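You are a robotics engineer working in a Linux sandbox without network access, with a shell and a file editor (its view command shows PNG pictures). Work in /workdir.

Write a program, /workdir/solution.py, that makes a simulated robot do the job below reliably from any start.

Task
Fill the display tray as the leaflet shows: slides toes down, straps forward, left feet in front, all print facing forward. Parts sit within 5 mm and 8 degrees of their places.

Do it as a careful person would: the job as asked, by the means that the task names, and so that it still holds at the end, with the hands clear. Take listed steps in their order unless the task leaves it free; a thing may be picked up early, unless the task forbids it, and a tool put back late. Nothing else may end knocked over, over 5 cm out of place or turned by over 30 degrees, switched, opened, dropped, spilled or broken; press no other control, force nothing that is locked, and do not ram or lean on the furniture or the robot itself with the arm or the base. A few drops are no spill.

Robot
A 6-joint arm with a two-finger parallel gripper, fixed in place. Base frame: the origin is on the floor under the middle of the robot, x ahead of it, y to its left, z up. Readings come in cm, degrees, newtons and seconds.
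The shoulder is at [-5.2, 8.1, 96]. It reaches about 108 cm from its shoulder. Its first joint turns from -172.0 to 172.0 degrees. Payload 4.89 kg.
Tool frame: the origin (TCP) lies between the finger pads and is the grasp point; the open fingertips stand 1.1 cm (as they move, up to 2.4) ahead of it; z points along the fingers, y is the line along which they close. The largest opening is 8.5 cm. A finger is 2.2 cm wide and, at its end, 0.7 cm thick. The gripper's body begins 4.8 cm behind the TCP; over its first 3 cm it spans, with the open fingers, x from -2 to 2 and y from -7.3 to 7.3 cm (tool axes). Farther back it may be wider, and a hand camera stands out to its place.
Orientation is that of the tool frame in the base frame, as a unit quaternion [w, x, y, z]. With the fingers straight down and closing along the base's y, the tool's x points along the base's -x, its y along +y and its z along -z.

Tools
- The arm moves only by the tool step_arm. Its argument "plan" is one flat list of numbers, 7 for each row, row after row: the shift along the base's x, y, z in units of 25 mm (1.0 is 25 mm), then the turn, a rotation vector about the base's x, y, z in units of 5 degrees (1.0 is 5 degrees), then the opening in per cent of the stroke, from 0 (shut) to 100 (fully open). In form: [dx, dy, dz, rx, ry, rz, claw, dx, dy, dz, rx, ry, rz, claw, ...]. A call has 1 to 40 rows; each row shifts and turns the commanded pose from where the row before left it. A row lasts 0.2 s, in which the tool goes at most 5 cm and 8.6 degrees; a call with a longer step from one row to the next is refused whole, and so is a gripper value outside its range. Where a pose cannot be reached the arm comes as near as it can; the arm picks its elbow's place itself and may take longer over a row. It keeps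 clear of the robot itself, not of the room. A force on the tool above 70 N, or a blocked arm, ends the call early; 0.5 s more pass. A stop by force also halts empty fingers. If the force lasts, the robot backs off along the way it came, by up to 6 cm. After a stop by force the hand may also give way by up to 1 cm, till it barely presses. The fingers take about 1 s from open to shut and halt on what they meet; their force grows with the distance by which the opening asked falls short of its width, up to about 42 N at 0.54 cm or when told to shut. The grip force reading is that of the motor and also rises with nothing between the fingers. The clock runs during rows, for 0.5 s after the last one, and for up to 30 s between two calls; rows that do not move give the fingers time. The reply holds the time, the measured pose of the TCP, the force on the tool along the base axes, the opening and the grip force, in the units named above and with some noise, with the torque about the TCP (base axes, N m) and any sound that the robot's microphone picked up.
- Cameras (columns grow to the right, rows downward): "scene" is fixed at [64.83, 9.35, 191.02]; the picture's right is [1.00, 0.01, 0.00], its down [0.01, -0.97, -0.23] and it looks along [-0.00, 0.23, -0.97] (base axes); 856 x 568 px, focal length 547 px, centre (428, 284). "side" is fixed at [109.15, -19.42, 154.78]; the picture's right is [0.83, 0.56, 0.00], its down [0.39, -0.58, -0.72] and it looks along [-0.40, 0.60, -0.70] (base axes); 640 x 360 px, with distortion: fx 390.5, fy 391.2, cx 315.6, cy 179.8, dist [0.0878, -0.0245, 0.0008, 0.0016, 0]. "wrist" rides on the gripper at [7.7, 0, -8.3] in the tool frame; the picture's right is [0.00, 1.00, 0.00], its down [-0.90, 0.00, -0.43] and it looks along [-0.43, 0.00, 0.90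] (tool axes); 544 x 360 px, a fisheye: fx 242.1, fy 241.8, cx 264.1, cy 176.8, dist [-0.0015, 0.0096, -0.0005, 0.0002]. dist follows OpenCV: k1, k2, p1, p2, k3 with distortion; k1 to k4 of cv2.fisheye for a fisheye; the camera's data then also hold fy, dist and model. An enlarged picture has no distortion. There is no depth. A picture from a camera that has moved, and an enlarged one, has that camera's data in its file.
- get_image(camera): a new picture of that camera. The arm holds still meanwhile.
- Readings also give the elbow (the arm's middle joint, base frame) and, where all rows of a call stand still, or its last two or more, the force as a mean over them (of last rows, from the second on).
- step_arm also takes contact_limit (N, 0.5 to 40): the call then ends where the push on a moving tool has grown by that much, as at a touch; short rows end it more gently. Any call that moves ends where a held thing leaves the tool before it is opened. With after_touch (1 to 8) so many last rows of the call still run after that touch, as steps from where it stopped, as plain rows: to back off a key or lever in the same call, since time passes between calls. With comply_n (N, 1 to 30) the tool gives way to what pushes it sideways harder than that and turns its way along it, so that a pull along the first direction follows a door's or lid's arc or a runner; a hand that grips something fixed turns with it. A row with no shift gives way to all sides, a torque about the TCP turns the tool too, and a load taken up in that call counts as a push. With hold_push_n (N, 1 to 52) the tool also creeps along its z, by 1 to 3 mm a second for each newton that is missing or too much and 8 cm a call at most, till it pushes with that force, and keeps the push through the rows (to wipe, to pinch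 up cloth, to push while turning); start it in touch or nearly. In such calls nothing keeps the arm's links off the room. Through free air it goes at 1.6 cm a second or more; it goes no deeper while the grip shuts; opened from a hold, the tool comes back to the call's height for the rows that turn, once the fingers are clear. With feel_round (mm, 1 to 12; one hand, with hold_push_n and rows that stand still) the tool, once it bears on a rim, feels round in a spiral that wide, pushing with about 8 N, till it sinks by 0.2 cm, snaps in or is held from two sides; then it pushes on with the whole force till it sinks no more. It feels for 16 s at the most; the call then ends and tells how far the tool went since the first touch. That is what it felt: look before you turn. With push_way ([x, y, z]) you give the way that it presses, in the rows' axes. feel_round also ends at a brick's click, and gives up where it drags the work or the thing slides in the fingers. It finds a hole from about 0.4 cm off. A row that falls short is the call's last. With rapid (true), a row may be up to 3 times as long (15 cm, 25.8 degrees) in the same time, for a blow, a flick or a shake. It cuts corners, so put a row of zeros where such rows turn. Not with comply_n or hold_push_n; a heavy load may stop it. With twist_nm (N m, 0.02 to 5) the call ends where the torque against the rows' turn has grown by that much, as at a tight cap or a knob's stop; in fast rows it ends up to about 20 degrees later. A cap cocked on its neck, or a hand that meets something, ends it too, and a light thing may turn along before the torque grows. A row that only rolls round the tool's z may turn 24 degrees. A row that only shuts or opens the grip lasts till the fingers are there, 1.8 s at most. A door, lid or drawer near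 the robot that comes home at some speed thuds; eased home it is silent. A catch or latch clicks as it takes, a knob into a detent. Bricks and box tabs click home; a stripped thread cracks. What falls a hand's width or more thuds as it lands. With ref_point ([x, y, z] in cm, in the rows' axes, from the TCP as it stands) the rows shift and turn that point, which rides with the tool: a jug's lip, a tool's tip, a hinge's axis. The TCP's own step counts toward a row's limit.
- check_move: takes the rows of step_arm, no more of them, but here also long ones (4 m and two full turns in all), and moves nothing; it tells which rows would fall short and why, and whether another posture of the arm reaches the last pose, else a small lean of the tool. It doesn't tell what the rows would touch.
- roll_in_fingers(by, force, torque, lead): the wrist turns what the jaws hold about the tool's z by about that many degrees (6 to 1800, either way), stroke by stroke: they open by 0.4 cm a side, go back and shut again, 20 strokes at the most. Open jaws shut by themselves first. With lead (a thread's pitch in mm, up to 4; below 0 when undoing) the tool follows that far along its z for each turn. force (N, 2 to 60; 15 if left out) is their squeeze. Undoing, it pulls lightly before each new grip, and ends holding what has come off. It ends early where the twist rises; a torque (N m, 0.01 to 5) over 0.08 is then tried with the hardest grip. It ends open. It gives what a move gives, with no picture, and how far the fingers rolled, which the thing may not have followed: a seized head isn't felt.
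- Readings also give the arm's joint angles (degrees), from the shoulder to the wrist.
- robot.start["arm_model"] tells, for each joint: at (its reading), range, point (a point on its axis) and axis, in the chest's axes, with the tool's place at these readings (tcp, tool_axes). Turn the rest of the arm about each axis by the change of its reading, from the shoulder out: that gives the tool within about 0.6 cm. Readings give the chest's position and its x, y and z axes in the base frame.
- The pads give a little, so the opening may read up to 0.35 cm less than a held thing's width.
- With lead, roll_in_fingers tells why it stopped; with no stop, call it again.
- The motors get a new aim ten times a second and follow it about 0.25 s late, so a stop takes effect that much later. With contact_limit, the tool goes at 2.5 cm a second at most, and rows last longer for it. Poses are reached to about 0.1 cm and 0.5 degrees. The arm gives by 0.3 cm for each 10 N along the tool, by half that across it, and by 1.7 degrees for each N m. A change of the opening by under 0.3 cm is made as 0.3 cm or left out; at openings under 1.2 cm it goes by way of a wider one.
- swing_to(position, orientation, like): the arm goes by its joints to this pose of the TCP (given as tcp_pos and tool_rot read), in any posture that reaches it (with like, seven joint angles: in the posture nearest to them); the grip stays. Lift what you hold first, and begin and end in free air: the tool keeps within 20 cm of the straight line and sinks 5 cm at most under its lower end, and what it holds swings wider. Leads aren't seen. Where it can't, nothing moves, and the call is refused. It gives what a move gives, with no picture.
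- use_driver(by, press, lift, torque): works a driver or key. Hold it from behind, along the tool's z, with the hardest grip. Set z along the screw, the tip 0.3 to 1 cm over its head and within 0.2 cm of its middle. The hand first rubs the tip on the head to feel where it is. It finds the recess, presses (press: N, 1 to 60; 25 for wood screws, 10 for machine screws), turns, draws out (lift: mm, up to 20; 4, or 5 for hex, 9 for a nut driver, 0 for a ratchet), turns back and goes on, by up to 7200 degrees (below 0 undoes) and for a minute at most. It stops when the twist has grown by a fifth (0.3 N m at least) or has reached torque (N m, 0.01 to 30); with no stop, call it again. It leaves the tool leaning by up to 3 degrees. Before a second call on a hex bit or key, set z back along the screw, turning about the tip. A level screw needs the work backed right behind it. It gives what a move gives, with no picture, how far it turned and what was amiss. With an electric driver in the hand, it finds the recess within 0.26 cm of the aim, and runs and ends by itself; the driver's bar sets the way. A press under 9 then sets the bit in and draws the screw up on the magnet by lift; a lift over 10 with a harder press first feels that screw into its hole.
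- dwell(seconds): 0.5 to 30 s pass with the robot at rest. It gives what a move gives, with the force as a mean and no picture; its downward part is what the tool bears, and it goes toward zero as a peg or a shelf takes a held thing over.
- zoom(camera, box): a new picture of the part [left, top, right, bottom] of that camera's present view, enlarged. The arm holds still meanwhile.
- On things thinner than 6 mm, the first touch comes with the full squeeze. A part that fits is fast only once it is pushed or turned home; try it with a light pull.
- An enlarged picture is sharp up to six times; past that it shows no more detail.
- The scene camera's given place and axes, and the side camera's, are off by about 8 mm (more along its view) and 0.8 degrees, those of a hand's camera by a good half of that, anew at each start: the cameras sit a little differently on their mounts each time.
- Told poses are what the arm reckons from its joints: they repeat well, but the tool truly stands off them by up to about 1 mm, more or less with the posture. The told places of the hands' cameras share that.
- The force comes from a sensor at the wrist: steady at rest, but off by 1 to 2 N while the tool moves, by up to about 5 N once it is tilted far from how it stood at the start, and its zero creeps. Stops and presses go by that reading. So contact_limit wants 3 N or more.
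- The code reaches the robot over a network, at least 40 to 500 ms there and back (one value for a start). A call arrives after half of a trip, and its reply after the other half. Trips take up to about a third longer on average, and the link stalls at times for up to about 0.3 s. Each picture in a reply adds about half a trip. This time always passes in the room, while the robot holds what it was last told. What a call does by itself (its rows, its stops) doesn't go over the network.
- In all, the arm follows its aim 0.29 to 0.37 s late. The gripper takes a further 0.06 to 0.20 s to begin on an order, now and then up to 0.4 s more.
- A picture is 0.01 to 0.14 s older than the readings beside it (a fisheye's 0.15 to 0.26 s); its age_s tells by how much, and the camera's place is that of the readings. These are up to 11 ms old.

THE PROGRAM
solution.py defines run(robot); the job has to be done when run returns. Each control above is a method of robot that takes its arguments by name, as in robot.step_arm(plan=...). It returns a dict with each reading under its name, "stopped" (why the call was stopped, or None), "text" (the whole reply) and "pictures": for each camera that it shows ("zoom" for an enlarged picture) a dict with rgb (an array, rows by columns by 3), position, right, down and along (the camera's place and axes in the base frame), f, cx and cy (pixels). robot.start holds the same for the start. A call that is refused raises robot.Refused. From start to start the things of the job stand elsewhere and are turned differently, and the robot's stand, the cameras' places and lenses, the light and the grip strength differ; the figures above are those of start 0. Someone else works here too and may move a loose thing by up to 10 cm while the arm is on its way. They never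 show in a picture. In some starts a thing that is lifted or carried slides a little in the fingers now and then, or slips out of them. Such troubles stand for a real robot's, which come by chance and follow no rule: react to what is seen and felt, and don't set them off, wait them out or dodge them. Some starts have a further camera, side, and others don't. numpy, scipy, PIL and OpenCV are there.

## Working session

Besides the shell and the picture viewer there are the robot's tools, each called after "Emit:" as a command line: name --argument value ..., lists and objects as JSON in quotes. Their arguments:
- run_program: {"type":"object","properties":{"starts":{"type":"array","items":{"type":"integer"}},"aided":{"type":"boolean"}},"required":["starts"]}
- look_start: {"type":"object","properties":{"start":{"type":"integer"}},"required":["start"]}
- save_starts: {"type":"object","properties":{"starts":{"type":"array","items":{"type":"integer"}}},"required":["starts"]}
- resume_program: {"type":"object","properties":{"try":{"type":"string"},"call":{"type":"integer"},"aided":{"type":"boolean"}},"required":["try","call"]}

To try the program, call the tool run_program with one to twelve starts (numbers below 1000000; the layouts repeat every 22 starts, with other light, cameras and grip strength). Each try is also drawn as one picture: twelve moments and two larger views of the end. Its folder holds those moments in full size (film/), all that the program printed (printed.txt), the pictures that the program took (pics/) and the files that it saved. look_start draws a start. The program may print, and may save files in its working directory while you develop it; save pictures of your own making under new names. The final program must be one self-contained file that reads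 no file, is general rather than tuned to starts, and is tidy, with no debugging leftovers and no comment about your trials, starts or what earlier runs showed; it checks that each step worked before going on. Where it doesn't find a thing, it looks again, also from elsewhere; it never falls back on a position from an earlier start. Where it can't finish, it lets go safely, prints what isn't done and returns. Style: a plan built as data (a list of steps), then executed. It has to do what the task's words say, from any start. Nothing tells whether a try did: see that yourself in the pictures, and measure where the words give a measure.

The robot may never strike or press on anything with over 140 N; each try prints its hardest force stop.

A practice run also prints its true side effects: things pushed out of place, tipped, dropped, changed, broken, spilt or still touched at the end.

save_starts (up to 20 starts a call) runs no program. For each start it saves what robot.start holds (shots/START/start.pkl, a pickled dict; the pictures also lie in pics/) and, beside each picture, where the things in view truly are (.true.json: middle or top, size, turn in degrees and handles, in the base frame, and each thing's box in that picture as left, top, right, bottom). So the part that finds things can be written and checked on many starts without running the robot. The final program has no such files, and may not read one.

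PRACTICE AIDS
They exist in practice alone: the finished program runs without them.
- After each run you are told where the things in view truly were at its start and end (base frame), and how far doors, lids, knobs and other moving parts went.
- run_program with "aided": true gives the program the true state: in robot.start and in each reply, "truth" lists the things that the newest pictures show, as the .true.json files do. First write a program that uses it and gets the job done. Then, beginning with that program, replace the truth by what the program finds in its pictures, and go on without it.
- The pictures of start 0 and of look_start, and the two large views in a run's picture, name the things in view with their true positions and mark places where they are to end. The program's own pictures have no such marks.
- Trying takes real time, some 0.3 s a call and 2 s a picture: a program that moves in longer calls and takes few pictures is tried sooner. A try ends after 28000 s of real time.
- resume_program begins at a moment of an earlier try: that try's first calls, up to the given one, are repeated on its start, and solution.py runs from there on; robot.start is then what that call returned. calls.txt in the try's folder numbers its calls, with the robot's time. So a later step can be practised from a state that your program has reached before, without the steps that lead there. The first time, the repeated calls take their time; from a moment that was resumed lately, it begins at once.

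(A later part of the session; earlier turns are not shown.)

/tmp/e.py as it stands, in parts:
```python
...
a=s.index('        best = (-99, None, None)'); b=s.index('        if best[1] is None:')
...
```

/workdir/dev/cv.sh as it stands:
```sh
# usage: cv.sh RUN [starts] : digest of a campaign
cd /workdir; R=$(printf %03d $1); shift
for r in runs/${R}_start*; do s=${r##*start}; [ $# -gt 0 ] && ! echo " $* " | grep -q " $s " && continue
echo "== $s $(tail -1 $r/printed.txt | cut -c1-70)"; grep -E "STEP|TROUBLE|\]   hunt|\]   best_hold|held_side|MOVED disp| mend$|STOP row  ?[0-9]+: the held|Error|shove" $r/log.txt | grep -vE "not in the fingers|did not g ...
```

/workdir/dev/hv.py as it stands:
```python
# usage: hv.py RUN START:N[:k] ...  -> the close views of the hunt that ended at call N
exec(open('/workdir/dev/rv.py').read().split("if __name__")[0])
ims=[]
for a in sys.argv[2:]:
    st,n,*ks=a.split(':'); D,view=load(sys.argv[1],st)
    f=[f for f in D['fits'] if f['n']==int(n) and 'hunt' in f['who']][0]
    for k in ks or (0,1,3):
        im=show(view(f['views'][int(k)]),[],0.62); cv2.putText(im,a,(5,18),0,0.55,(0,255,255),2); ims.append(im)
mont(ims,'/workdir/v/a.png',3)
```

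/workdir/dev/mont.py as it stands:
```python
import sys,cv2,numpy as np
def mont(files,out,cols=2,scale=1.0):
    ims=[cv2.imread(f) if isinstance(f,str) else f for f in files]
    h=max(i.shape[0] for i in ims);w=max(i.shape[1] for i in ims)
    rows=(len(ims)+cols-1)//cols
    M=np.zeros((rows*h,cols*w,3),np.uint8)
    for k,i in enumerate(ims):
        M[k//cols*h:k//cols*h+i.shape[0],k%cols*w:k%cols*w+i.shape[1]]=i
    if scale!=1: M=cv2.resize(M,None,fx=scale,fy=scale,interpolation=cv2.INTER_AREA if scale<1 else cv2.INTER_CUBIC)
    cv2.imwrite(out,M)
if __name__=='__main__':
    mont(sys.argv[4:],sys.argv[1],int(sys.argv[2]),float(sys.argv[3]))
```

Emit:
run_program --starts '[123,124,125,126,127,128,129,132]' --aided true

```text
start 123: the program ran to its end; ended at 473 s after 226 calls; force stops 0; side effects: none; picture: runs/036_start123/film.png
truly, at the start (base frame, cm): display tray middle [56.4, 57.2, 79.6], turned -48.0 degrees; long divider middle [47.3, 48.5, 79.2], turned -32.0 degrees; short divider middle [74.7, 21.8, 79.2], turned 40.0 degrees; short divider middle [77.0, 19.2, 79.2], turned 40.0 degrees; short divider middle [79.2, 16.5, 79.2], turned 40.0 degrees; pink left-foot toddler slide middle [32.5, 60.5, 76.4], turned -49.0 degrees; pink right-foot toddler slide middle [85.6, 38.8, 76.4], turned 124.0 degrees; pink size clip middle [41.4, 41.8, 77.1], turned -50.0 degrees; green left-foot toddler slide middle [61.6, 33.2, 76.4], turned -56.0 degrees; green right-foot toddler slide middle [40.1, 77.0, 76.4], turned -45.0 degrees; green size clip middle [34.4, 50.3, 77.1], turned -50.0 degrees; orange left-foot toddler slide middle [33.7, 85.8, 76.4], turned 144.0 degrees; orange right-foot toddler slide middle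 [73.3, 46.2, 76.4], turned -41.0 degrees; orange size clip middle [44.9, 37.6, 77.1], turned -50.0 degrees; purple left-foot toddler slide middle [66.5, 24.9, 76.4], turned 137.0 degrees; purple right-foot toddler slide middle [26.7, 66.5, 76.4], turned -47.0 degrees
truly, at the end (base frame, cm): display tray middle [56.4, 57.3, 79.6], turned -48.0 degrees; long divider middle [56.2, 57.1, 79.1], turned -48.0 degrees; short divider middle [51.6, 62.1, 79.1], turned 42.0 degrees; short divider middle [56.1, 57.1, 79.1], turned 42.0 degrees; short divider middle [60.7, 52.0, 79.1], turned 42.0 degrees; pink left-foot toddler slide middle [32.5, 60.5, 76.4], turned -49.0 degrees; pink right-foot toddler slide middle [85.6, 38.8, 76.4], turned 124.0 degrees; pink size clip middle [41.4, 41.8, 77.1], turned -50.0 degrees; green left-foot toddler slide middle [61.6, 33.2, 76.4], turned -56.0 degrees; green right-foot toddler slide middle [40.1, 77.0, 76.4], turned -45.0 degrees; green size clip middle [34.4, 50.3, 77.1], turned -50.0 degrees; orange left-foot toddler slide middle [33.7, 85.8, 76.4], turned 144.0 degrees; orange right-foot toddler slide middle [73.3, 46.2, 76.4], turned -41.0 degrees; orange size clip middle [44.9, 37.6, 77.1], turned -50.0 degrees; purple left-foot toddler slide middle [66.5, 24.9, 76.4], turned 137.0 degrees; purple right-foot toddler slide middle [26.7, 66.5, 76.4], turned -47.0 degrees
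The tray is filled.

start 124: the program ran to its end; ended at 964 s after 408 calls; force stops 0; side effects: none; picture: runs/036_start124/film.png
truly, at the start (base frame, cm): display tray middle [58.2, 64.6, 79.6], turned -45.0 degrees; long divider middle [49.6, 55.3, 79.2], turned -36.0 degrees; short divider middle [85.2, 34.4, 79.2], turned 18.0 degrees; short divider middle [86.3, 31.1, 79.2], turned 18.0 degrees; short divider middle [87.4, 27.8, 79.2], turned 18.0 degrees; pink left-foot toddler slide middle [33.0, 69.3, 76.4], turned -43.0 degrees; pink right-foot toddler slide middle [81.3, 47.2, 76.4], turned 135.0 degrees; pink size clip middle [42.0, 49.7, 77.1], turned -46.0 degrees; green left-foot toddler slide middle [60.9, 38.5, 76.4], turned -54.0 degrees; green right-foot toddler slide middle [44.5, 91.7, 76.4], turned -55.0 degrees; green size clip middle [34.5, 57.7, 77.1], turned -46.0 degrees; orange left-foot toddler slide middle [31.2, 93.1, 76.4], turned 143.0 degrees; orange right-foot toddler slide middle [75.9, 52.6, 76.4], turned -44.0 degrees; orange size clip middle [45.8, 45.7, 77.1], turned -46.0 degrees; purple left-foot toddler slide middle [66.8, 31.4, 76.4], turned 139.0 degrees; purple right-foot toddler slide middle [25.3, 73.6, 76.4], turned -49.0 degrees
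truly, at the end (base frame, cm): display tray middle [55.6, 62.1, 79.6], turned -42.0 degrees; long divider middle [55.4, 61.9, 79.1], turned 138.0 degrees; short divider middle [50.3, 66.4, 79.1], turned 48.0 degrees; short divider middle [55.3, 61.9, 79.1], turned 48.0 degrees; short divider middle [60.4, 57.3, 79.1], turned 47.0 degrees; pink left-foot toddler slide middle [33.0, 69.3, 76.4], turned -43.0 degrees; pink right-foot toddler slide middle [81.3, 47.2, 76.4], turned 135.0 degrees; pink size clip middle [42.0, 49.7, 77.1], turned -46.0 degrees; green left-foot toddler slide middle [60.9, 38.5, 76.4], turned -54.0 degrees; green right-foot toddler slide middle [44.5, 91.7, 76.4], turned -55.0 degrees; green size clip middle [34.5, 57.7, 77.1], turned -46.0 degrees; orange left-foot toddler slide middle [31.2, 93.1, 76.4], turned 143.0 degrees; orange right-foot toddler slide middle [75.9, 52.6, 76.4], turned -44.0 degrees; orange size clip middle [45.8, 45.7, 77.1], turned -46.0 degrees; purple left-foot toddler slide middle [66.8, 31.4, 76.4], turned 139.0 degrees; purple right-foot toddler slide middle [25.3, 73.6, 76.4], turned -49.0 degrees
The tray is filled.

start 125: the program ran to its end; ended at 1132 s after 407 calls; force stops 0; side effects: none; picture: runs/036_start125/film.png
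truly, at the start (base frame, cm): display tray middle [65.1, 62.0, 79.6], turned -44.0 degrees; long divider middle [55.0, 56.2, 79.2], turned -39.0 degrees; short divider middle [84.1, 30.5, 79.2], turned 33.0 degrees; short divider middle [86.0, 27.6, 79.2], turned 33.0 degrees; short divider middle [87.9, 24.7, 79.2], turned 33.0 degrees; pink left-foot toddler slide middle [40.0, 67.5, 76.4], turned -42.0 degrees; pink right-foot toddler slide middle [89.9, 47.6, 76.4], turned 125.0 degrees; pink size clip middle [48.3, 47.9, 77.1], turned -45.0 degrees; green left-foot toddler slide middle [69.2, 39.8, 76.4], turned -48.0 degrees; green right-foot toddler slide middle [45.7, 85.9, 76.4], turned -36.0 degrees; green size clip middle [40.5, 55.6, 77.1], turned -45.0 degrees; orange left-foot toddler slide middle [28.5, 83.4, 76.4], turned 149.0 degrees; orange right-foot toddler slide middle [81.3, 51.6, 76.4], turned -43.0 degrees; orange size clip middle [52.3, 44.1, 77.1], turned -45.0 degrees; purple left-foot toddler slide middle [73.4, 31.9, 76.4], turned 134.0 degrees; purple right-foot toddler slide middle [33.0, 71.9, 76.4], turned -45.0 degrees
truly, at the end (base frame, cm): display tray middle [59.9, 58.4, 79.6], turned -44.0 degrees; long divider middle [59.7, 58.1, 79.1], turned -44.0 degrees; short divider middle [54.9, 62.9, 79.1], turned 46.0 degrees; short divider middle [78.2, 46.3, 76.8], turned -23.0 degrees; short divider middle [87.9, 24.7, 79.2], turned 34.0 degrees; pink left-foot toddler slide middle [40.0, 67.5, 76.4], turned -42.0 degrees; pink right-foot toddler slide middle [89.9, 47.6, 76.4], turned 125.0 degrees; pink size clip middle [48.3, 47.9, 77.1], turned -45.0 degrees; green left-foot toddler slide middle [69.2, 39.8, 76.4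], turned -47.0 degrees; green right-foot toddler slide middle [45.7, 85.9, 76.4], turned -36.0 degrees; green size clip middle [40.5, 55.6, 77.1], turned -45.0 degrees; orange left-foot toddler slide middle [28.5, 83.4, 76.4], turned 149.0 degrees; orange right-foot toddler slide middle [81.5, 52.0, 76.4], turned -40.0 degrees; orange size clip middle [52.3, 44.1, 77.1], turned -45.0 degrees; purple left-foot toddler slide middle [73.3, 32.3, 76.4], turned 134.0 degrees; purple right-foot toddler slide middle [33.0, 71.9, 76.4], turned -45.0 degrees
Stopped (middle short divider: the hand has no room to take it). Not done: short dividers.

start 126: the program ran to its end; ended at 1465 s after 722 calls; force stops 0; side effects: none; picture: runs/036_start126/film.png
truly, at the start (base frame, cm): display tray middle [54.8, 52.9, 79.6], turned -48.0 degrees; long divider middle [43.5, 44.4, 79.2], turned -49.0 degrees; short divider middle [72.1, 16.4, 79.2], turned 45.0 degrees; short divider middle [74.5, 13.9, 79.2], turned 45.0 degrees; short divider middle [77.0, 11.5, 79.2], turned 45.0 degrees; pink left-foot toddler slide middle [28.1, 55.9, 76.4], turned -44.0 degrees; pink right-foot toddler slide middle [80.1, 32.2, 76.4], turned 117.0 degrees; pink size clip middle [38.6, 38.5, 77.1], turned -46.0 degrees; green left-foot toddler slide middle [56.8, 26.2, 76.4], turned -45.0 degrees; green right-foot toddler slide middle [47.0, 84.2, 76.4], turned -14.0 degrees; green size clip middle [31.0, 46.5, 77.1], turned -46.0 degrees; orange left-foot toddler slide middle [16.2, 74.3, 76.4], turned 132.0 degrees; orange right-foot toddler slide middle [73.4, 43.4, 76.4], turned -39.0 degrees; orange size clip middle [42.4, 34.6, 77.1], turned -46.0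 degrees; purple left-foot toddler slide middle [65.1, 19.6, 76.4], turned 135.0 degrees; purple right-foot toddler slide middle [23.8, 64.0, 76.4], turned -37.0 degrees
truly, at the end (base frame, cm): display tray middle [55.2, 53.0, 79.6], turned -48.0 degrees; long divider middle [54.9, 52.8, 79.1], turned -48.0 degrees; short divider middle [50.3, 57.9, 79.1], turned 42.0 degrees; short divider middle [57.9, 48.8, 84.1], turned 42.0 degrees; short divider middle [71.3, 66.7, 78.7], turned -137.0 degrees; pink left-foot toddler slide middle [28.1, 55.9, 76.4], turned -44.0 degrees; pink right-foot toddler slide middle [80.3, 32.4, 76.4], turned 116.0 degrees; pink size clip middle [38.6, 38.5, 77.1], turned -46.0 degrees; green left-foot toddler slide middle [56.8, 26.2, 76.4], turned -45.0 degrees; green right-foot toddler slide middle [47.0, 84.2, 76.4], turned -14.0 degrees; green size clip middle [31.0, 46.5, 77.1], turned -46.0 degrees; orange left-foot toddler slide middle [16.2, 74.3, 76.4], turned 132.0 degrees; orange right-foot toddler slide middle [73.5, 43.4, 76.4], turned -38.0 degrees; orange size clip middle [42.4, 34.6, 77.1], turned -46.0 degrees; purple left-foot toddler slide middle [65.0, 18.8, 76.4], turned 132.0 degrees; purple right-foot toddler slide middle [23.8, 64.0, 76.4], turned -37.0 degrees
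Stopped (right short divider: it catches on its way in). Not done: short dividers.

start 127: the program ran to its end; ended at 751 s after 301 calls; force stops 0; side effects: none; picture: runs/036_start127/film.png
truly, at the start (base frame, cm): display tray middle [41.9, 63.8, 79.6], turned -41.0 degrees; long divider middle [32.9, 52.5, 79.2], turned -42.0 degrees; short divider middle [68.1, 29.5, 79.2], turned 37.0 degrees; short divider middle [70.2, 26.8, 79.2], turned 37.0 degrees; short divider middle [72.3, 24.0, 79.2], turned 37.0 degrees; pink left-foot toddler slide middle [17.4, 65.9, 76.4], turned -45.0 degrees; pink right-foot toddler slide middle [71.7, 47.1, 76.4], turned 134.0 degrees; pink size clip middle [28.4, 46.5, 77.1], turned -43.0 degrees; green left-foot toddler slide middle [48.3, 39.0, 76.4], turned -45.0 degrees; green right-foot toddler slide middle [29.5, 93.4, 76.4], turned -52.0 degrees; green size clip middle [20.4, 54.1, 77.1], turned -43.0 degrees; orange left-foot toddler slide middle [11.9, 90.1, 76.4], turned 149.0 degrees; orange right-foot toddler slide middle [62.0, 53.3, 76.4], turned -59.0 degrees; orange size clip middle [32.5, 42.8, 77.1], turned -43.0 degrees; purple left-foot toddler slide middle [59.3, 34.9, 76.4], turned 126.0 degrees; purple right-foot toddler slide middle [11.6, 73.0, 76.4], turned -50.0 degrees
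truly, at the end (base frame, cm): display tray middle [41.7, 63.8, 79.6], turned -41.0 degrees; long divider middle [41.4, 63.5, 79.1], turned -41.0 degrees; short divider middle [36.3, 68.0, 79.2], turned -131.0 degrees; short divider middle [41.4, 63.6, 79.1], turned -131.0 degrees; short divider middle [46.5, 59.1, 79.1], turned 49.0 degrees; pink left-foot toddler slide middle [17.4, 65.9, 76.4], turned -45.0 degrees; pink right-foot toddler slide middle [71.9, 47.1, 76.4], turned 135.0 degrees; pink size clip middle [28.4, 46.5, 77.1], turned -43.0 degrees; green left-foot toddler slide middle [48.4, 38.8, 76.4], turned -46.0 degrees; green right-foot toddler slide middle [29.5, 93.4, 76.4], turned -52.0 degrees; green size clip middle [20.4, 54.1, 77.1], turned -43.0 degrees; orange left-foot toddler slide middle [11.9, 90.1, 76.4], turned 149.0 degrees; orange right-foot toddler slide middle [62.0, 53.3, 76.4], turned -59.0 degrees; orange size clip middle [32.5, 42.8, 77.1], turned -43.0 degrees; purple left-foot toddler slide middle [58.7, 33.3, 76.4], turned 110.0 degrees; purple right-foot toddler slide middle [11.6, 73.0, 76.4], turned -50.0 degrees
The tray is filled.

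start 128: the program ran to its end; ended at 749 s after 337 calls; force stops 0; side effects: none; picture: runs/036_start128/film.png
truly, at the start (base frame, cm): display tray middle [50.8, 57.2, 79.6], turned -44.0 degrees; long divider middle [39.5, 46.7, 79.2], turned -51.0 degrees; short divider middle [71.1, 22.1, 79.2], turned 69.0 degrees; short divider middle [74.4, 20.8, 79.2], turned 69.0 degrees; short divider middle [77.7, 19.6, 79.2], turned 69.0 degrees; pink left-foot toddler slide middle [27.2, 62.4, 76.4], turned -43.0 degrees; pink right-foot toddler slide middle [75.8, 41.6, 76.4], turned 136.0 degrees; pink size clip middle [34.0, 41.8, 77.1], turned -48.0 degrees; green left-foot toddler slide middle [54.3, 32.7, 76.4], turned -35.0 degrees; green right-foot toddler slide middle [37.3, 81.2, 76.4], turned -49.0 degrees; green size clip middle [26.6, 50.0, 77.1], turned -48.0 degrees; orange left-foot toddler slide middle [24.9, 88.0, 76.4], turned 133.0 degrees; orange right-foot toddler slide middle [69.4, 48.1, 76.4], turned -44.0 degrees; orange size clip middle [37.7, 37.7, 77.1], turned -48.0 degrees; purple left-foot toddler slide middle [62.6, 27.9, 76.4], turned 137.0 degrees; purple right-foot toddler slide middle [21.1, 68.6, 76.4], turned -47.0 degrees
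truly, at the end (base frame, cm): display tray middle [50.6, 57.1, 79.6], turned -45.0 degrees; long divider middle [50.4, 56.8, 79.1], turned -45.0 degrees; short divider middle [45.6, 61.6, 79.1], turned 45.0 degrees; short divider middle [50.4, 56.8, 79.1], turned 45.0 degrees; short divider middle [55.2, 52.0, 79.1], turned 45.0 degrees; pink left-foot toddler slide middle [27.2, 62.4, 76.4], turned -43.0 degrees; pink right-foot toddler slide middle [75.8, 41.6, 76.4], turned 136.0 degrees; pink size clip middle [34.0, 41.8, 77.1], turned -48.0 degrees; green left-foot toddler slide middle [54.3, 32.7, 76.4], turned -35.0 degrees; green right-foot toddler slide middle [37.3, 81.2, 76.4], turned -49.0 degrees; green size clip middle [26.6, 50.0, 77.1], turned -48.0 degrees; orange left-foot toddler slide middle [24.9, 88.0, 76.4], turned 133.0 degrees; orange right-foot toddler slide middle [69.4, 48.1, 76.4], turned -44.0 degrees; orange size clip middle [37.7, 37.7, 77.1], turned -48.0 degrees; purple left-foot toddler slide middle [62.6, 27.9, 76.4], turned 137.0 degrees; purple right-foot toddler slide middle [21.1, 68.6, 76.4], turned -47.0 degrees
The tray is filled.

start 129: the program ran to its end; ended at 1061 s after 411 calls; force stops 0; side effects: none; picture: runs/036_start129/film.png
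truly, at the start (base frame, cm): display tray middle [52.0, 60.1, 79.6], turned -46.0 degrees; long divider middle [45.0, 49.6, 79.2], turned -35.0 degrees; short divider middle [75.0, 26.4, 79.2], turned 36.0 degrees; short divider middle [77.1, 23.5, 79.2], turned 36.0 degrees; short divider middle [79.1, 20.7, 79.2], turned 36.0 degrees; pink left-foot toddler slide middle [31.3, 68.1, 76.4], turned -43.0 degrees; pink right-foot toddler slide middle [77.1, 41.7, 76.4], turned 131.0 degrees; pink size clip middle [37.8, 44.3, 77.1], turned -42.0 degrees; green left-foot toddler slide middle [58.0, 35.3, 76.4], turned -49.0 degrees; green right-foot toddler slide middle [44.9, 86.3, 76.4], turned -54.0 degrees; green size clip middle [29.6, 51.6, 77.1], turned -42.0 degrees; orange left-foot toddler slide middle [16.3, 80.0, 76.4], turned 119.0 degrees; orange right-foot toddler slide middle [69.6, 48.0, 76.4], turned -56.0 degrees; orange size clip middle [41.9, 40.6, 77.1], turned -42.0 degrees; purple left-foot toddler slide middle [64.3, 29.0, 76.4], turned 139.0 degrees; purple right-foot toddler slide middle [22.0, 70.5, 76.4], turned -47.0 degrees
truly, at the end (base frame, cm): display tray middle [51.7, 59.7, 79.6], turned -46.0 degrees; long divider middle [51.4, 59.4, 79.1], turned -47.0 degrees; short divider middle [46.8, 64.4, 79.1], turned 43.0 degrees; short divider middle [35.5, 87.0, 75.2], turned -51.0 degrees; short divider middle [78.0, 20.0, 79.2], turned 38.0 degrees; pink left-foot toddler slide middle [31.3, 68.1, 76.4], turned -43.0 degrees; pink right-foot toddler slide middle [77.1, 41.7, 76.4], turned 131.0 degrees; pink size clip middle [37.8, 44.3, 77.1], turned -42.0 degrees; green left-foot toddler slide middle [58.0, 35.3, 76.4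], turned -49.0 degrees; green right-foot toddler slide middle [44.9, 86.3, 76.4], turned -54.0 degrees; green size clip middle [29.6, 51.6, 77.1], turned -42.0 degrees; orange left-foot toddler slide middle [16.3, 80.0, 76.4], turned 119.0 degrees; orange right-foot toddler slide middle [69.7, 47.9, 76.4], turned -55.0 degrees; orange size clip middle [41.9, 40.6, 77.1], turned -42.0 degrees; purple left-foot toddler slide middle [64.3, 29.2, 76.4], turned 141.0 degrees; purple right-foot toddler slide middle [22.0, 70.5, 76.4], turned -47.0 degrees
Stopped (middle short divider: it met something over the table). Not done: short dividers.

start 132: the program ran to its end; ended at 700 s after 295 calls; force stops 0; side effects: none; picture: runs/036_start132/film.png
truly, at the start (base frame, cm): display tray middle [60.0, 50.8, 79.6], turned -43.0 degrees; long divider middle [50.3, 44.6, 79.2], turned -38.0 degrees; short divider middle [83.5, 18.4, 79.2], turned 31.0 degrees; short divider middle [85.3, 15.4, 79.2], turned 31.0 degrees; short divider middle [87.1, 12.4, 79.2], turned 31.0 degrees; pink left-foot toddler slide middle [36.2, 56.3, 76.4], turned -45.0 degrees; pink right-foot toddler slide middle [91.7, 37.1, 76.4], turned 102.0 degrees; pink size clip middle [45.1, 38.8, 77.1], turned -45.0 degrees; green left-foot toddler slide middle [65.6, 27.8, 76.4], turned -46.0 degrees; green right-foot toddler slide middle [47.6, 83.7, 76.4], turned -33.0 degrees; green size clip middle [37.3, 46.7, 77.1], turned -45.0 degrees; orange left-foot toddler slide middle [32.3, 85.0, 76.4], turned 142.0 degrees; orange right-foot toddler slide middle [77.4, 40.0, 76.4], turned -50.0 degrees; orange size clip middle [48.9, 34.9, 77.1], turned -45.0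 degrees; purple left-foot toddler slide middle [76.1, 25.1, 76.4], turned 134.0 degrees; purple right-foot toddler slide middle [30.3, 63.4, 76.4], turned -50.0 degrees
truly, at the end (base frame, cm): display tray middle [59.8, 50.9, 79.6], turned -43.0 degrees; long divider middle [59.6, 50.6, 79.2], turned 137.0 degrees; short divider middle [54.6, 55.2, 79.1], turned 46.0 degrees; short divider middle [59.5, 50.6, 79.1], turned -133.0 degrees; short divider middle [64.6, 46.0, 79.2], turned 47.0 degrees; pink left-foot toddler slide middle [36.2, 56.3, 76.4], turned -45.0 degrees; pink right-foot toddler slide middle [91.7, 37.1, 76.4], turned 102.0 degrees; pink size clip middle [45.1, 38.8, 77.1], turned -45.0 degrees; green left-foot toddler slide middle [64.5, 26.7, 76.4], turned -46.0 degrees; green right-foot toddler slide middle [47.6, 83.7, 76.4], turned -33.0 degrees; green size clip middle [37.3, 46.7, 77.1], turned -45.0 degrees; orange left-foot toddler slide middle [32.3, 85.0, 76.4], turned 142.0 degrees; orange right-foot toddler slide middle [79.6, 41.7, 76.4], turned -54.0 degrees; orange size clip middle [48.9, 34.9, 77.1], turned -45.0 degrees; purple left-foot toddler slide middle [76.1, 25.1, 76.4], turned 134.0 degrees; purple right-foot toddler slide middle [30.3, 63.4, 76.4], turned -50.0 degrees
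The tray is filled.
```

```bash
cd /workdir; W=1300 sh dev/cv.sh 36; grep -h "END" runs/036*/log.txt; grep -h " load " runs/036*/log.txt | awk '{printf "%s:%s ", substr($4,1,4), $5} END {print ""}' | cut -c1-1500
```

```text
== 123 The tray is filled.
[37   long divider [68 seize_seated mend [81 STOP row 3 DROP [94 seize_seated mend [114   left [148 hunt at [14.2 -4.2 4.7] tilt 0 true 0 [148 BH 0.07 gap 1.7 tip [-3.5 0. -1.9] room 0.5 [156 side 0 [175   middle [199   right 

== 124 The tray is filled.
[37   long divider [75 hunt at [ 1.8 -0.3 5.7] tilt 90 true 91 [75 BH 0.86 gap 1.7 tip [-12.5 -0.3 -8.5] room 0.5 [83 side -90 [84 STOP row 7 DROP [111 hunt at [ 8.8 -0.2 7.5] tilt 89 true 90 [111 BH 0.24 gap 1.7 tip [-11.5 0. -5.7] room 6.0 [120 !something else came up with it  [142 hunt at [ 8.8 -0.3 7.5] tilt 89 true 90 [142 BH 0.54 gap 2.1 tip [-11.6 -0.3 -1.9] room 5.6 [150 side -90 [157 MOVED display tray [ 55.8 63.1 79.6 -47. 0. ] from [ 58.2 64.6 79.6 -45. 0. ] [160 side 0 [173 !the tray has moved  [209 !it catches on its way in  [213 side 0 [250 MOVED display tray [ 55.7 62.3 79.6 -42. 0. ] from [ 56.9 63.8 79.6 -42. 0. ] [250   left [275   middle [313 hunt at [-0.1 0. 13. ] tilt 7 true 7 [313 BH 0.39 gap 1.7 tip [-4.4 0. -1. ] room 7.3 [323 !something else came up with it  [349 hunt at [-0.2 0. 13. ] tilt 7 true 7 [349 BH 0.30 gap 1.7 tip [-0. 0. -1.] room 6.8 [358 side 0 [381   right 

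== 125 Stopped (middle short divider: the hand has no room to take it). Not d
[37   long divider [69 seize_seated mend [98 MOVED display tray [ 59.9 58.4 79.6 -44. 0. ] from [ 65.1 62. 79.6 -44. 0. ] [98   left [125   middle [159 hunt at [22.1 3.6 2.8] tilt 88 true 87 [159 !the hand has no room to take it  [181 hunt at [22.1 3.7 2.9] tilt 89 true 87 [181 BH 1.40 gap 1.7 tip [-0.5 0.5 -8.9] room -0.4 [185 !met  [207 hunt at [21.5 4.2 3. ] tilt 82 true 81 [207 !the hand has no room to take it  [229 hunt at [21.5 4.2 3. ] tilt 83 true 81 [229 !the hand has no room to take it  [251 hunt at [21.6 4.2 3. ] tilt 82 true 81 [251 !the hand has no room to take it  [273 hunt at [21.6 4.2 3. ] tilt 82 true 81 [273 !the hand has no room to take it  [295 hunt at [21.6 4.2 3. ] tilt 82 true 81 [295 !the hand has no room to take it  [317 hunt at [21.5 4.2 3. ] tilt 82 true 81 [317 !the hand has no room to take it  [339 hunt at [21.5 4.2 3. ] tilt 82 true 81 [339 !the hand has no room to take it  [361 hunt at [21.6 4.3 2.9] tilt 82 true 81 [361 !the hand has no room to take it  [383 hunt at [21.5 4.2 3. ] tilt 82 true 81 [383 !the hand has no room to take it  [405 hunt at [21.5 4.2 3. ] tilt 82 true 81 [405 !the hand has no room to take it  

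== 126 Stopped (right short divider: it catches on its way in). Not done: sho
[37   long divider [61 seize_seated mend [78   left [112 hunt at [16.6 -4.7 4.2] tilt 30 true 29 [112 BH 0.07 gap 1.7 tip [-3.5 0. -1.9] room 1.0 [120 side 0 [143   middle [163   right [197 hunt at [30.6 -8.1 2.4] tilt 105 true 105 [197 BH 1.10 gap 2.6 tip [-3.2 0.5 -7.9] room 0.5 [208 !something else came up with it  [230 hunt at [32.5 -8.1 2.7] tilt 99 true 99 [230 BH 1.10 gap 1.7 tip [ 4.6 -0.5 -1. ] room 0.5 [241 !something else came up with it  [263 hunt at [32.8 -8.4 2.7] tilt 96 true 96 [263 BH 1.42 gap 1.7 tip [ 4.7 -0.5 -8.8] room 0.3 [271 side 180 [281 side 90 [291 side 0 [337 !it catches on its way in  [341 side 0 [384 !it catches on its way in  [388 side 0 [434 !it catches on its way in  [438 side 0 [482 !it catches on its way in  [486 side 0 [529 !it catches on its way in  [533 side 0 [576 !it catches on its way in  [580 side 0 [626 !it catches on its way in  [630 side 0 [670 !it catches on its way in  [674 side 0 [717 !it catches on its way in  

== 127 The tray is filled.
[37   long divider [75 hunt at [ 1. -0.2 10. ] tilt 23 true 23 [75 BH 0.03 gap 1.7 tip [-1.6 0. -1.9] room 4.1 [83 side 0 [112   left [146 hunt at [ 13.2 -11.2 4.4] tilt 90 true 90 [146 BH 0.17 gap 1.7 tip [ 0.6 0. -1.6] room 1.1 [154 side 0 [177   middle [211 hunt at [31.7 -6.2 3.3] tilt 80 true 80 [211 BH 0.37 gap 1.7 tip [-3.6 0. -8. ] room 0.9 [220 !something else came up with it  [242 hunt at [31.7 -6.2 3.3] tilt 80 true 79 [242 BH 0.78 gap 2.6 tip [-3.7 0.5 -7.6] room 1.5 [250 side 90 [260 side 0 [281   right 

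== 128 The tray is filled.
[37   long divider [75 hunt at [ 1.4 -9.8 3.9] tilt 38 true 39 [75 BH 0.39 gap 1.7 tip [11.8 0. -4.4] room 1.1 [83 side 90 [93 side 0 [122   left [145   middle [183 hunt at [ 2.4 -0.3 9.9] tilt 0 true 0 [183 BH 0.30 gap 1.7 tip [-0. 0. -1.] room 3.8 [193 !something else came up with it  [219 hunt at [ 2.4 -0.3 9.9] tilt 0 true 0 [219 BH 0.39 gap 1.7 tip [-4.4 0. -1. ] room 3.6 [228 side 0 [254   right [292 hunt at [15.3 -7.1 5.1] tilt 90 true 90 [292 BH 0.28 gap 1.7 tip [ 3.5 0. -1.9] room 1.3 [300 side 90 [310 side 0 

== 129 Stopped (middle short divider: it met something over the table). Not d
[37   long divider [78 hunt at [-0.2 -0.4 12. ] tilt 4 true 4 [78 BH 0.55 gap 1.7 tip [12.4 0. -1. ] room 6.7 [87 side 0 [113   left [147 hunt at [14.2 -3.1 4.8] tilt 0 true 0 [147 BH 0.70 gap 1.7 tip [-4.7 0. -4.1] room 1.0 [156 !something else came up with it  [178 hunt at [18.6 -3.3 2.4] tilt 78 true 77 [178 BH 0.84 gap 1.7 tip [ 2.2 -0.5 -0.8] room 0.7 [186 side 0 [187 STOP row 20 DROP [210 hunt at [39.9 0.7 2. ] tilt 88 true 88 [210 BH 0.87 gap 2.6 tip [-3.8 -0.5 -7.9] room 1.1 [221 !something else came up with it  [247 hunt at [39.6 -0.5 2.3] tilt 87 true 87 [247 BH 0.87 gap 2.6 tip [-3.8 -0.5 -7.3] room 1.2 [258 !something else came up with it  [284 hunt at [37.5 -2.5 2.1] tilt 67 true 67 [284 BH 0.89 gap 1.7 tip [ 4.4 -0.5 -0.8] room -0.0 [292 side 0 [315   middle [358 !it catches on its way in  [362 side 0 [364 !it met something over the table  [368 side 0 [370 !it met something over the table  [374 side 0 [376 !it met something over the table  [380 side 0 [382 !it met something over the table  [386 side 0 [388 !it met something over the table  [392 side 0 [394 !it met something over the table  [398 side 0 [400 !it met something over the table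  [404 side 0 [406 !it met something over the table  

== 132 The tray is filled.
[37   long divider [78 hunt at [-0.3 -0.3 12.2] tilt 5 true 5 [78 BH 0.55 gap 1.7 tip [-12.4 0. -1. ] room 6.9 [87 side 0 [116   left [136   middle [170 hunt at [21.6 -0.5 3.2] tilt 64 true 64 [170 BH 0.97 gap 1.7 tip [ 4.1 0.5 -0.7] room -0.1 [181 !something else came up with it  [203 hunt at [21.1 0.5 2.8] tilt 57 true 56 [203 BH 0.65 gap 2.6 tip [ 3.8 -0.5 -1.6] room 0.3 [230 hunt at [21.7 -1.4 2.7] tilt 74 true 74 [230 BH 1.13 gap 1.7 tip [-4.7 -0.5 -3.2] room 1.0 [239 side -90 [249 side 0 [272   right 

[226 472s] END cpu 35 rss 447
[408 963s] END cpu 103 rss 458
[407 1132s] END cpu 206 rss 455
[722 1465s] END cpu 105 rss 451
[301 750s] END cpu 86 rss 452
[337 749s] END cpu 92 rss 451
[411 1061s] END cpu 122 rss 451
[295 700s] END cpu 94 rss 451
appr:-0.73 appr:-0.46 appr:-0.48 pick:-0.21 pick:-0.38 appr:0.46 pick:0.10 pick:0.97 appr:0.57 pick:1.42 appr:1.10 pick:-1.05 pick:1.30 appr:-0.24 pick:1.10 appr:0.42 pick:0.94 pick:0.47 appr:0.02 appr:2.72 appr:-0.23 appr:-0.92 pick:-0.31 pick:-0.46 appr:-0.56 pick:-4.94 pick:0.30 appr:-1.15 pick:-2.74 pick:-0.24 appr:-0.71 pick:-2.02 pick:-0.22 appr:0.07 pick:0.66 pick:0.68 appr:0.45 pick:0.81 pick:0.87 appr:-0.71 pick:0.20 appr:-0.00 pick:-5.66 pick:0.12 appr:-0.18 pick:0.57 pick:0.51 appr:-0.17 pick:0.53 appr:0.30 pick:0.59 pick:0.46 appr:0.36 pick:0.60 pick:0.61 appr:0.41 pick:0.54 pick:0.32 appr:-0.05 pick:0.59 appr:-1.02 pick:-2.20 pick:-0.70 appr:0.08 pick:-3.03 pick:0.79 appr:0.41 pick:-2.16 pick:1.08 appr:-0.51 pick:-1.36 pick:-0.11 appr:0.21 pick:0.29 pick:0.23 appr:0.91 pick:-1.22 pick:1.59 appr:1.25 appr:-1.31 pick:-3.95 pick:-0.78 
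```

```bash
cd /workdir && awk -F'[][ ]' '$2>=143 && $2<=165' runs/036_start126/log.txt | cut -c1-220; echo; awk -F'[][ ]' '$2>=315 && $2<=372' runs/036_start129/log.txt | grep -v "fit track" | cut -c1-220
```

```text
[143 316s]   fit track<views [44, 45] [-0.05 -0.02  0.    0.    0.    0.29] 0.79
[143 316s]   fit track<views [44, 45] [-0.05 -0.06  0.    0.    0.    0.31] 0.76
[143 316s]   fit track<views [44, 45] [ 0.   -0.04  0.    0.    0.    0.03] 0.77
[143 316s]   fit measure<judge [44, 45] [ 0.04  0.1   0.   -0.49  0.03 -0.41] 0.95
[143 316s]   sits advance<_ipart left short divider True err [ 0.04  0.1   0.   -0.49  0.03 -0.41] true [-6.9  -0.29  5.1 ] (89, 0)
[143 316s] STEP middle short divider
[143 316s] PLANNED 17
[147 326s]   scan examine<find line [(0.62, [74.5, 13.9], 45)]
[147 326s]   fit examine<find [46, 47] [-0.05 -0.02  0.    0.    0.   -0.04] 0.99
[149 328s]   fit take<_tk [48] [0.01 0.02 0.   0.   0.   0.05] 1.0
[150 332s]   lower take<_tk left -0.02 off [ 0.   -0.09  0.02  0.36  0.03  0.15] F [-0.04 -0.13  0.55] w 1.82
[152 335s]   grip seize<seize 0.0 -> 0.26
[154 341s] INJECT middle short divider at [ 42.13 -11.74  13.01]
[154 341s] TROUBLE ('the arm did not get through (stopped in row: the held thing left the tool)',) go<travel
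[155 342s] TROUBLE ('it is not in the fingers',) follow<grip
[156 344s]   grip note_loss<recover 1.5 -> 1.49
[159 349s]   fit track<find [49] [ 0.02  0.01  0.    0.    0.   -0.01] 0.86
[159 349s]   fit track<find [49] [0.04 0.01 0.   0.   0.   0.  ] 0.85
[159 349s]   fit track<find [49] [ 0.02 -0.    0.    0.    0.    0.02] 0.86
[163 356s]   fit track<views [50, 51] [-0.    0.04  0.    0.    0.   -0.04] 0.82
[163 356s]   fit track<views [50, 51] [ 0.01 -0.01  0.    0.    0.    0.02] 0.74
[163 356s]   fit track<views [50, 51] [ 0.01 -0.05  0.    0.    0.    0.06] 0.74
[163 356s]   fit measure<judge [50, 51] [ 0.05 -0.26  0.34 -0.64  1.54  0.35] 0.57
[163 356s]   sits rescue<advance middle short divider True err [ 0.05 -0.26  0.34 -0.64  1.54  0.35] true [-0.15 -0.33  5.2 ] (0, 0)
[163 356s] STEP right short divider
[163 356s] PLANNED 10

[315 828s]   fit measure<judge [99, 100] [-0.01 -0.07  0.01  0.32  0.06 -0.34] 0.94
[315 828s]   sits advance<_ipart left short divider True err [-0.01 -0.07  0.01  0.32  0.06 -0.34] true [-6.75 -0.4   5.1 ] (89, 0)
[315 828s] STEP middle short divider
[315 828s] PLANNED 26
[319 838s]   scan examine<find line [(0.59, [75.8, 22.8], 38)]
[319 838s]   fit examine<find [101, 102] [-0.07 -0.03  0.    0.    0.   -0.45] 1.0
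[321 841s]   fit take<_tk [103] [0.01 0.03 0.   0.   0.   0.09] 1.0
[322 844s]   lower take<_tk left -0.01 off [-0.03 -0.05  0.01  0.25 -0.03  0.09] F [ 1.11 -0.53 -0.35] w 1.77
[324 848s]   grip seize<seize 0.0 -> 0.29
[327 855s]    held short divide centre err [-0.29  0.01 -2.04] tilt err 3
[327 855s]   fit align<feed [104] [-0.    0.08 -0.    0.    0.    0.08] 0.96
[332 863s] INJECT middle short divider at [ 0.04 -0.33 21.33]
[332 863s]   lower feed<put left 9.85 off [-0.02 -0.04 -9.85  0.04 -0.07 -0.03] F [ 0.4 -1.   0. ] w 1.87
[334 865s]   fit align<feed [105] [ 0.   -0.   -0.   -0.   -0.    0.13] 0.93
[336 868s]    STOP row  touch [0.3, -1.2, -0.4] w 0.29
[336 868s]   lower feed<put left 10.76 off [  0.1    0.02 -10.76  -0.04   0.14  -0.2 ] F [ 0.3 -1.2 -0.4] w 0.29
[338 870s]   fit align<feed [106] [ 0.    0.   -0.    0.   -0.   -0.02] 0.98
[343 878s]    STOP row  touch [0.5, 0.4, -0.5] w 0.29
[343 878s]   lower feed<put left 10.73 off [ -0.12  -0.01 -10.73   0.04  -0.07  -0.12] F [ 0.5  0.4 -0.5] w 0.29
[345 879s]    truth display tray [ 51.8  59.9  79.6 -46.    0. ] from [ 52.   60.1  79.6 -46.    0. ]
[345 879s]   fit align<feed [107] [ 0.    0.   -0.   -0.   -0.   -0.05] 0.98
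[350 887s]    STOP row  touch [0.5, -0.5, -0.9] w 0.29
[350 887s]   lower feed<put left 10.75 off [ -0.03   0.06 -10.75  -0.     0.03  -0.2 ] F [ 0.5 -0.5 -0.9] w 0.29
[352 889s]    truth long divider [ 51.5  59.6  79.1 -47.    0. ] from [ 51.7  59.8  79.1 -46.    0. ]
[352 889s]   fit align<feed [108] [ 0.   -0.01 -0.   -0.    0.    0.16] 0.96
[357 897s]    STOP row  touch [0.7, 0.7, -0.5] w 0.29
[357 897s]   lower feed<put left 10.66 off [ -0.02  -0.03 -10.66  -0.06  -0.12   0.07] F [ 0.7  0.7 -0.5] w 0.29
[358 898s] TROUBLE ('it catches on its way in',) put<advance
[359 900s]   grip note_loss<recover 0.0 -> 0.29
[362 905s]   held_side set_down<advance 0
[364 914s]    STOP row  touch [0.3, 0.5, 0.4] w 0.29
[364 914s]   lower stand_down<set_down left 6.07 off [ 0.03  0.01 -6.07  0.05  0.14 -0.01] F [0.3 0.5 0.4] w 0.29
[364 914s] TROUBLE ('it met something over the table',) stand_down<set_down
[365 916s]   grip note_loss<recover 0.0 -> 0.29
[368 925s]   held_side set_down<advance 0
[370 934s]    STOP row  touch [0.0, 0.6, 0.9] w 0.29
[370 934s]   lower stand_down<set_down left 6.04 off [ 0.05 -0.04 -6.04 -0.42  0.22 -0.06] F [0.  0.6 0.9] w 0.29
[370 934s] TROUBLE ('it met something over the table',) stand_down<set_down
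[371 935s]   grip note_loss<recover 0.0 -> 0.29
```

```bash
cd /workdir && python3 dev/rv.py 36 126 2 1 0 50 51 && cp v/a.png v/b.png; ls runs/036_start129/film; python3 - <<'P'
import cv2,glob,numpy as np
fs=sorted(glob.glob('/workdir/runs/036_start129/film/*'))
ims=[cv2.imread(f) for f in fs[-4:]]
b=cv2.imread('/workdir/v/b.png')
ims=[cv2.resize(i,(b.shape[1]//2,int(i.shape[0]*b.shape[1]/2/i.shape[1]))) for i in ims]
h=min(i.shape[0] for i in ims); ims=[i[:h] for i in ims]
cv2.imwrite('/workdir/v/a.png',np.vstack([b[:,:2*(b.shape[1]//2)],np.hstack(ims[:2]),np.hstack(ims[2:])]))
P
for k in "long divider" "short divider" "header" "slide" "clip" "star"; do echo -n "$k: "; grep -h -B1 "sits .*$k True" runs/02[2-9]*/log.txt runs/03*/log.txt | grep "fit measure" | awk '{print $NF}' | sort -n | awk '{a[NR]=$1} END {print NR, a[1],a[2],a[3],a[4],a[5],a[int(NR/20)+1],a[int(NR/2)]}'; done
```

```text
00_0s.png
01_54s.png
02_82s.png
03_120s.png
04_157s.png
05_239s.png
06_307s.png
07_433s.png
08_559s.png
09_780s.png
10_912s.png
11_1061s.png
long divider: 56 0.8 0.81 0.82 0.84 0.85 0.82 0.92
short divider: 132 0.57 0.64 0.65 0.65 0.66 0.67 0.89
header: 24 0.32 0.71 0.74 0.75 0.76 0.71 0.81
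slide: 209 0.35 0.35 0.35 0.35 0.36 0.41 0.54
clip: 103 0.72 0.78 0.81 0.81 0.84 0.86 1.0
star: 25 0.53 0.6 0.61 0.64 0.65 0.6 0.78
```

View /workdir/v/a.png

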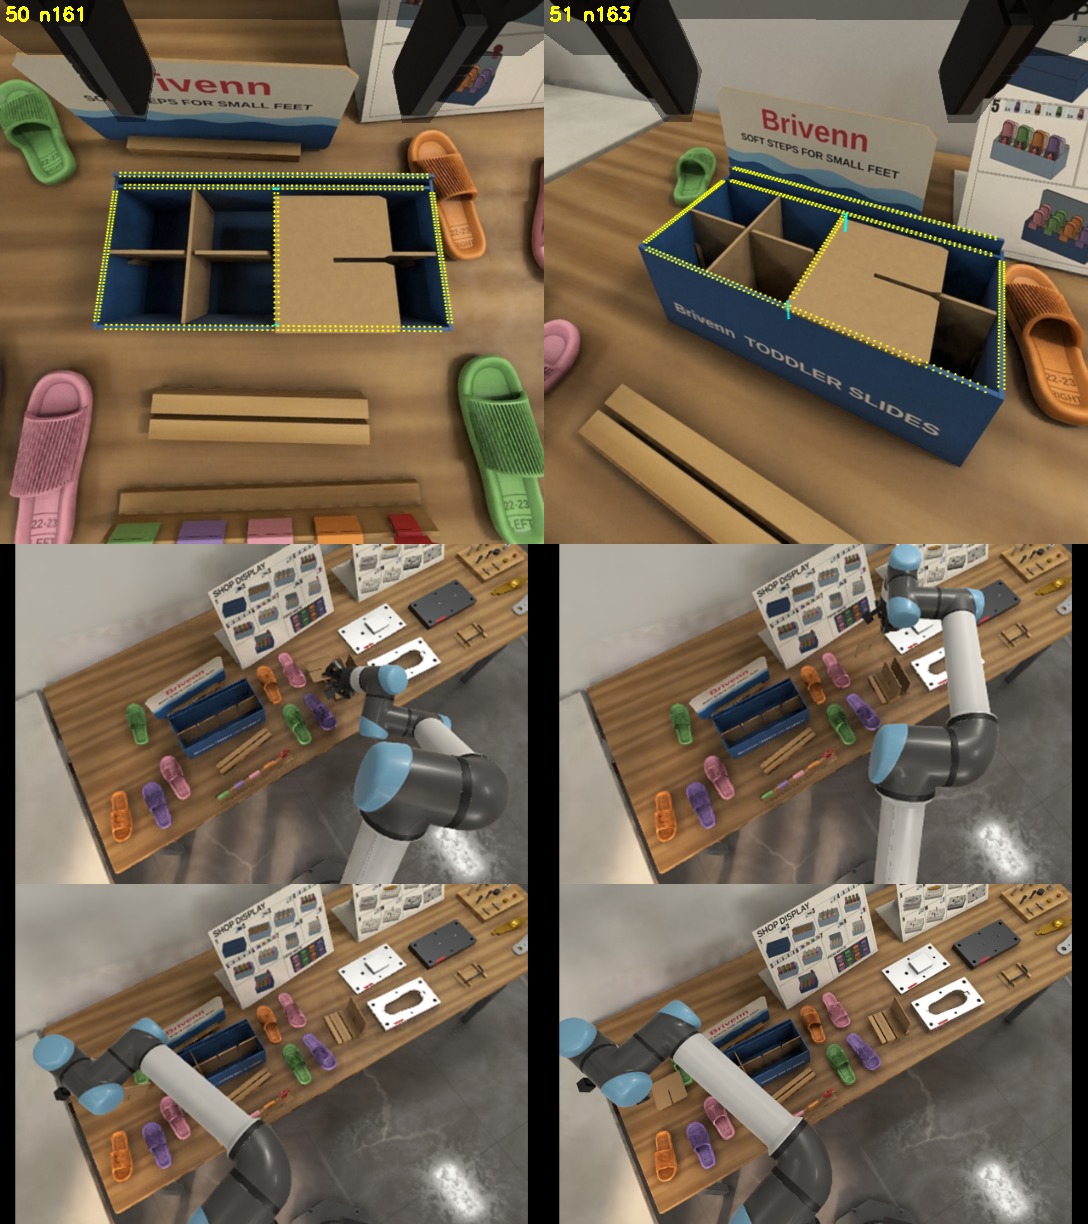

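```bash
cd /workdir && grep -H "SLIP" runs/02[2-9]*/log.txt runs/03[0-2]*/log.txt | sed -E 's/runs.//; s/.log.txt//; s/ +/ /g' | cut -c1-150 | head -40; python3 dev/hv.py 36 125:159
```

```text
022_start101:[201 430s] SLIP purple right slide [ 4.35 -0.06 5. -0.18] [ 4.24 -0.13 5.38 2.92]
022_start101:[306 695s] SLIP orange right slide [ 3.67 -0.2 6. 20.28] [ 3.23 -0.11 6.32 25.73]
022_start101:[362 844s] SLIP pink left slide [ 4.4 0.18 4.96 -0.11] [ 4.23 -0.04 5.66 4.92]
022_start101:[411 947s] SLIP purple left slide [ 2.76 -0.04 6.58 23.79] [ 2.52 0.04 6.76 26.87]
022_start102:[208 446s] SLIP green right slide [ 4.39 -0.03 4.91 -0. ] [ 4.18 -0.11 5.01 0.06]
022_start102:[295 664s] SLIP pink left slide [ 4.55 0.12 4.95 -0.36] [4.15 0.04 5.25 4.95]
022_start102:[374 860s] SLIP orange left slide [4.29 0.1 5.02 1.26] [ 4.12 -0.05 5.5 2.8 ]
022_start103:[227 548s] SLIP green right slide [ 4.52 -0.08 4.91 -0.17] [ 4.29 -0.09 4.93 1.27]
022_start15:[123 207s] SLIP left short divider [-2.26 -0. 5.51 4.81] [-2.03 0.04 6.08 8.94]
022_start15:[131 222s] SLIP left short divider [-2.03 0.04 6.08 8.94] [-1.32 0.04 4.96 -0.09]
022_start4:[162 315s] SLIP green right slide [ 4.36 -0.06 5.04 -0.11] [ 3.88 -0.13 5.45 3.14]
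022_start4:[180 363s] SLIP purple right slide [4.43 0.06 5.02 0.84] [ 4.23 -0.06 5.17 -0.3 ]
022_start4:[264 590s] SLIP orange right slide [ 4.42 0.03 5.03 -0.18] [ 4.22 -0.18 5.15 1.14]
022_start4:[285 642s] SLIP green left slide [ 4.46 0.19 5.03 -0.36] [4.26 0.07 5.02 0.87]
022_start4:[339 769s] SLIP pink left slide [ 4.48 0.17 4.96 -0.57] [4.2 0.04 4.96 1.23]
022_start4:[372 856s] SLIP orange left slide [4.42 0.28 4.99 0.94] [4.19 0.12 5.02 1.99]
025_start101:[270 612s] SLIP purple left slide [ 4.33 0.02 5.01 -0.11] [4.15 0.11 5.26 3.07]
025_start102:[154 313s] SLIP purple right slide [ 4.44 0.02 5.06 -0.12] [ 4.19 -0.09 5.19 1.04]
025_start102:[272 606s] SLIP pink left slide [ 4.06 0.1 5.61 -0.3 ] [3.86 0.01 5.52 0.1 ]
025_start107:[178 400s] SLIP green right slide [ 4.31 -0.07 4.95 0. ] [4.22 0. 5.42 2.19]
025_start107:[354 864s] SLIP green left slide [4.41 0.14 4.97 0. ] [4.23 0.17 5.39 5.01]
025_start7:[329 760s] SLIP pink left slide [ 4.2 0.01 4.85 -0.11] [4.12 0.1 5.23 2.63]
032_start112:[170 349s] SLIP purple right slide [ 4.39 -0.14 4.91 0. ] [ 4.15 -0.04 5.55 3.2 ]
032_start112:[203 434s] SLIP pink right slide [ 4.55 -0.05 5.02 -0.05] [ 4.17 -0.1 5.53 4.97]
032_start112:[274 614s] SLIP pink left slide [ 4.51 0.17 4.99 -0.11] [4.31 0.06 5.35 3.91]
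032_start112:[350 805s] SLIP orange left slide [ 4.35 -0.07 4.95 0.82] [4.01 0.05 5.65 6.71]
032_start115:[361 779s] SLIP pink right slide [ 4.47 -0.14 4.99 -0.11] [ 4.23 -0. 5.65 4.71]
032_start119:[484 1180s] SLIP orange left slide [ 4.39 0.09 5.04 -0.06] [4.05 0.1 5.33 5.88]
032_start120:[195 447s] SLIP pink right slide [ 4.37 -0.03 4.96 -0.1 ] [ 4.15 -0.11 5.01 0.77]
032_start120:[335 821s] SLIP orange left slide [4.5 0.13 4.96 0.48] [4.25 0.07 4.98 2.1 ]
```

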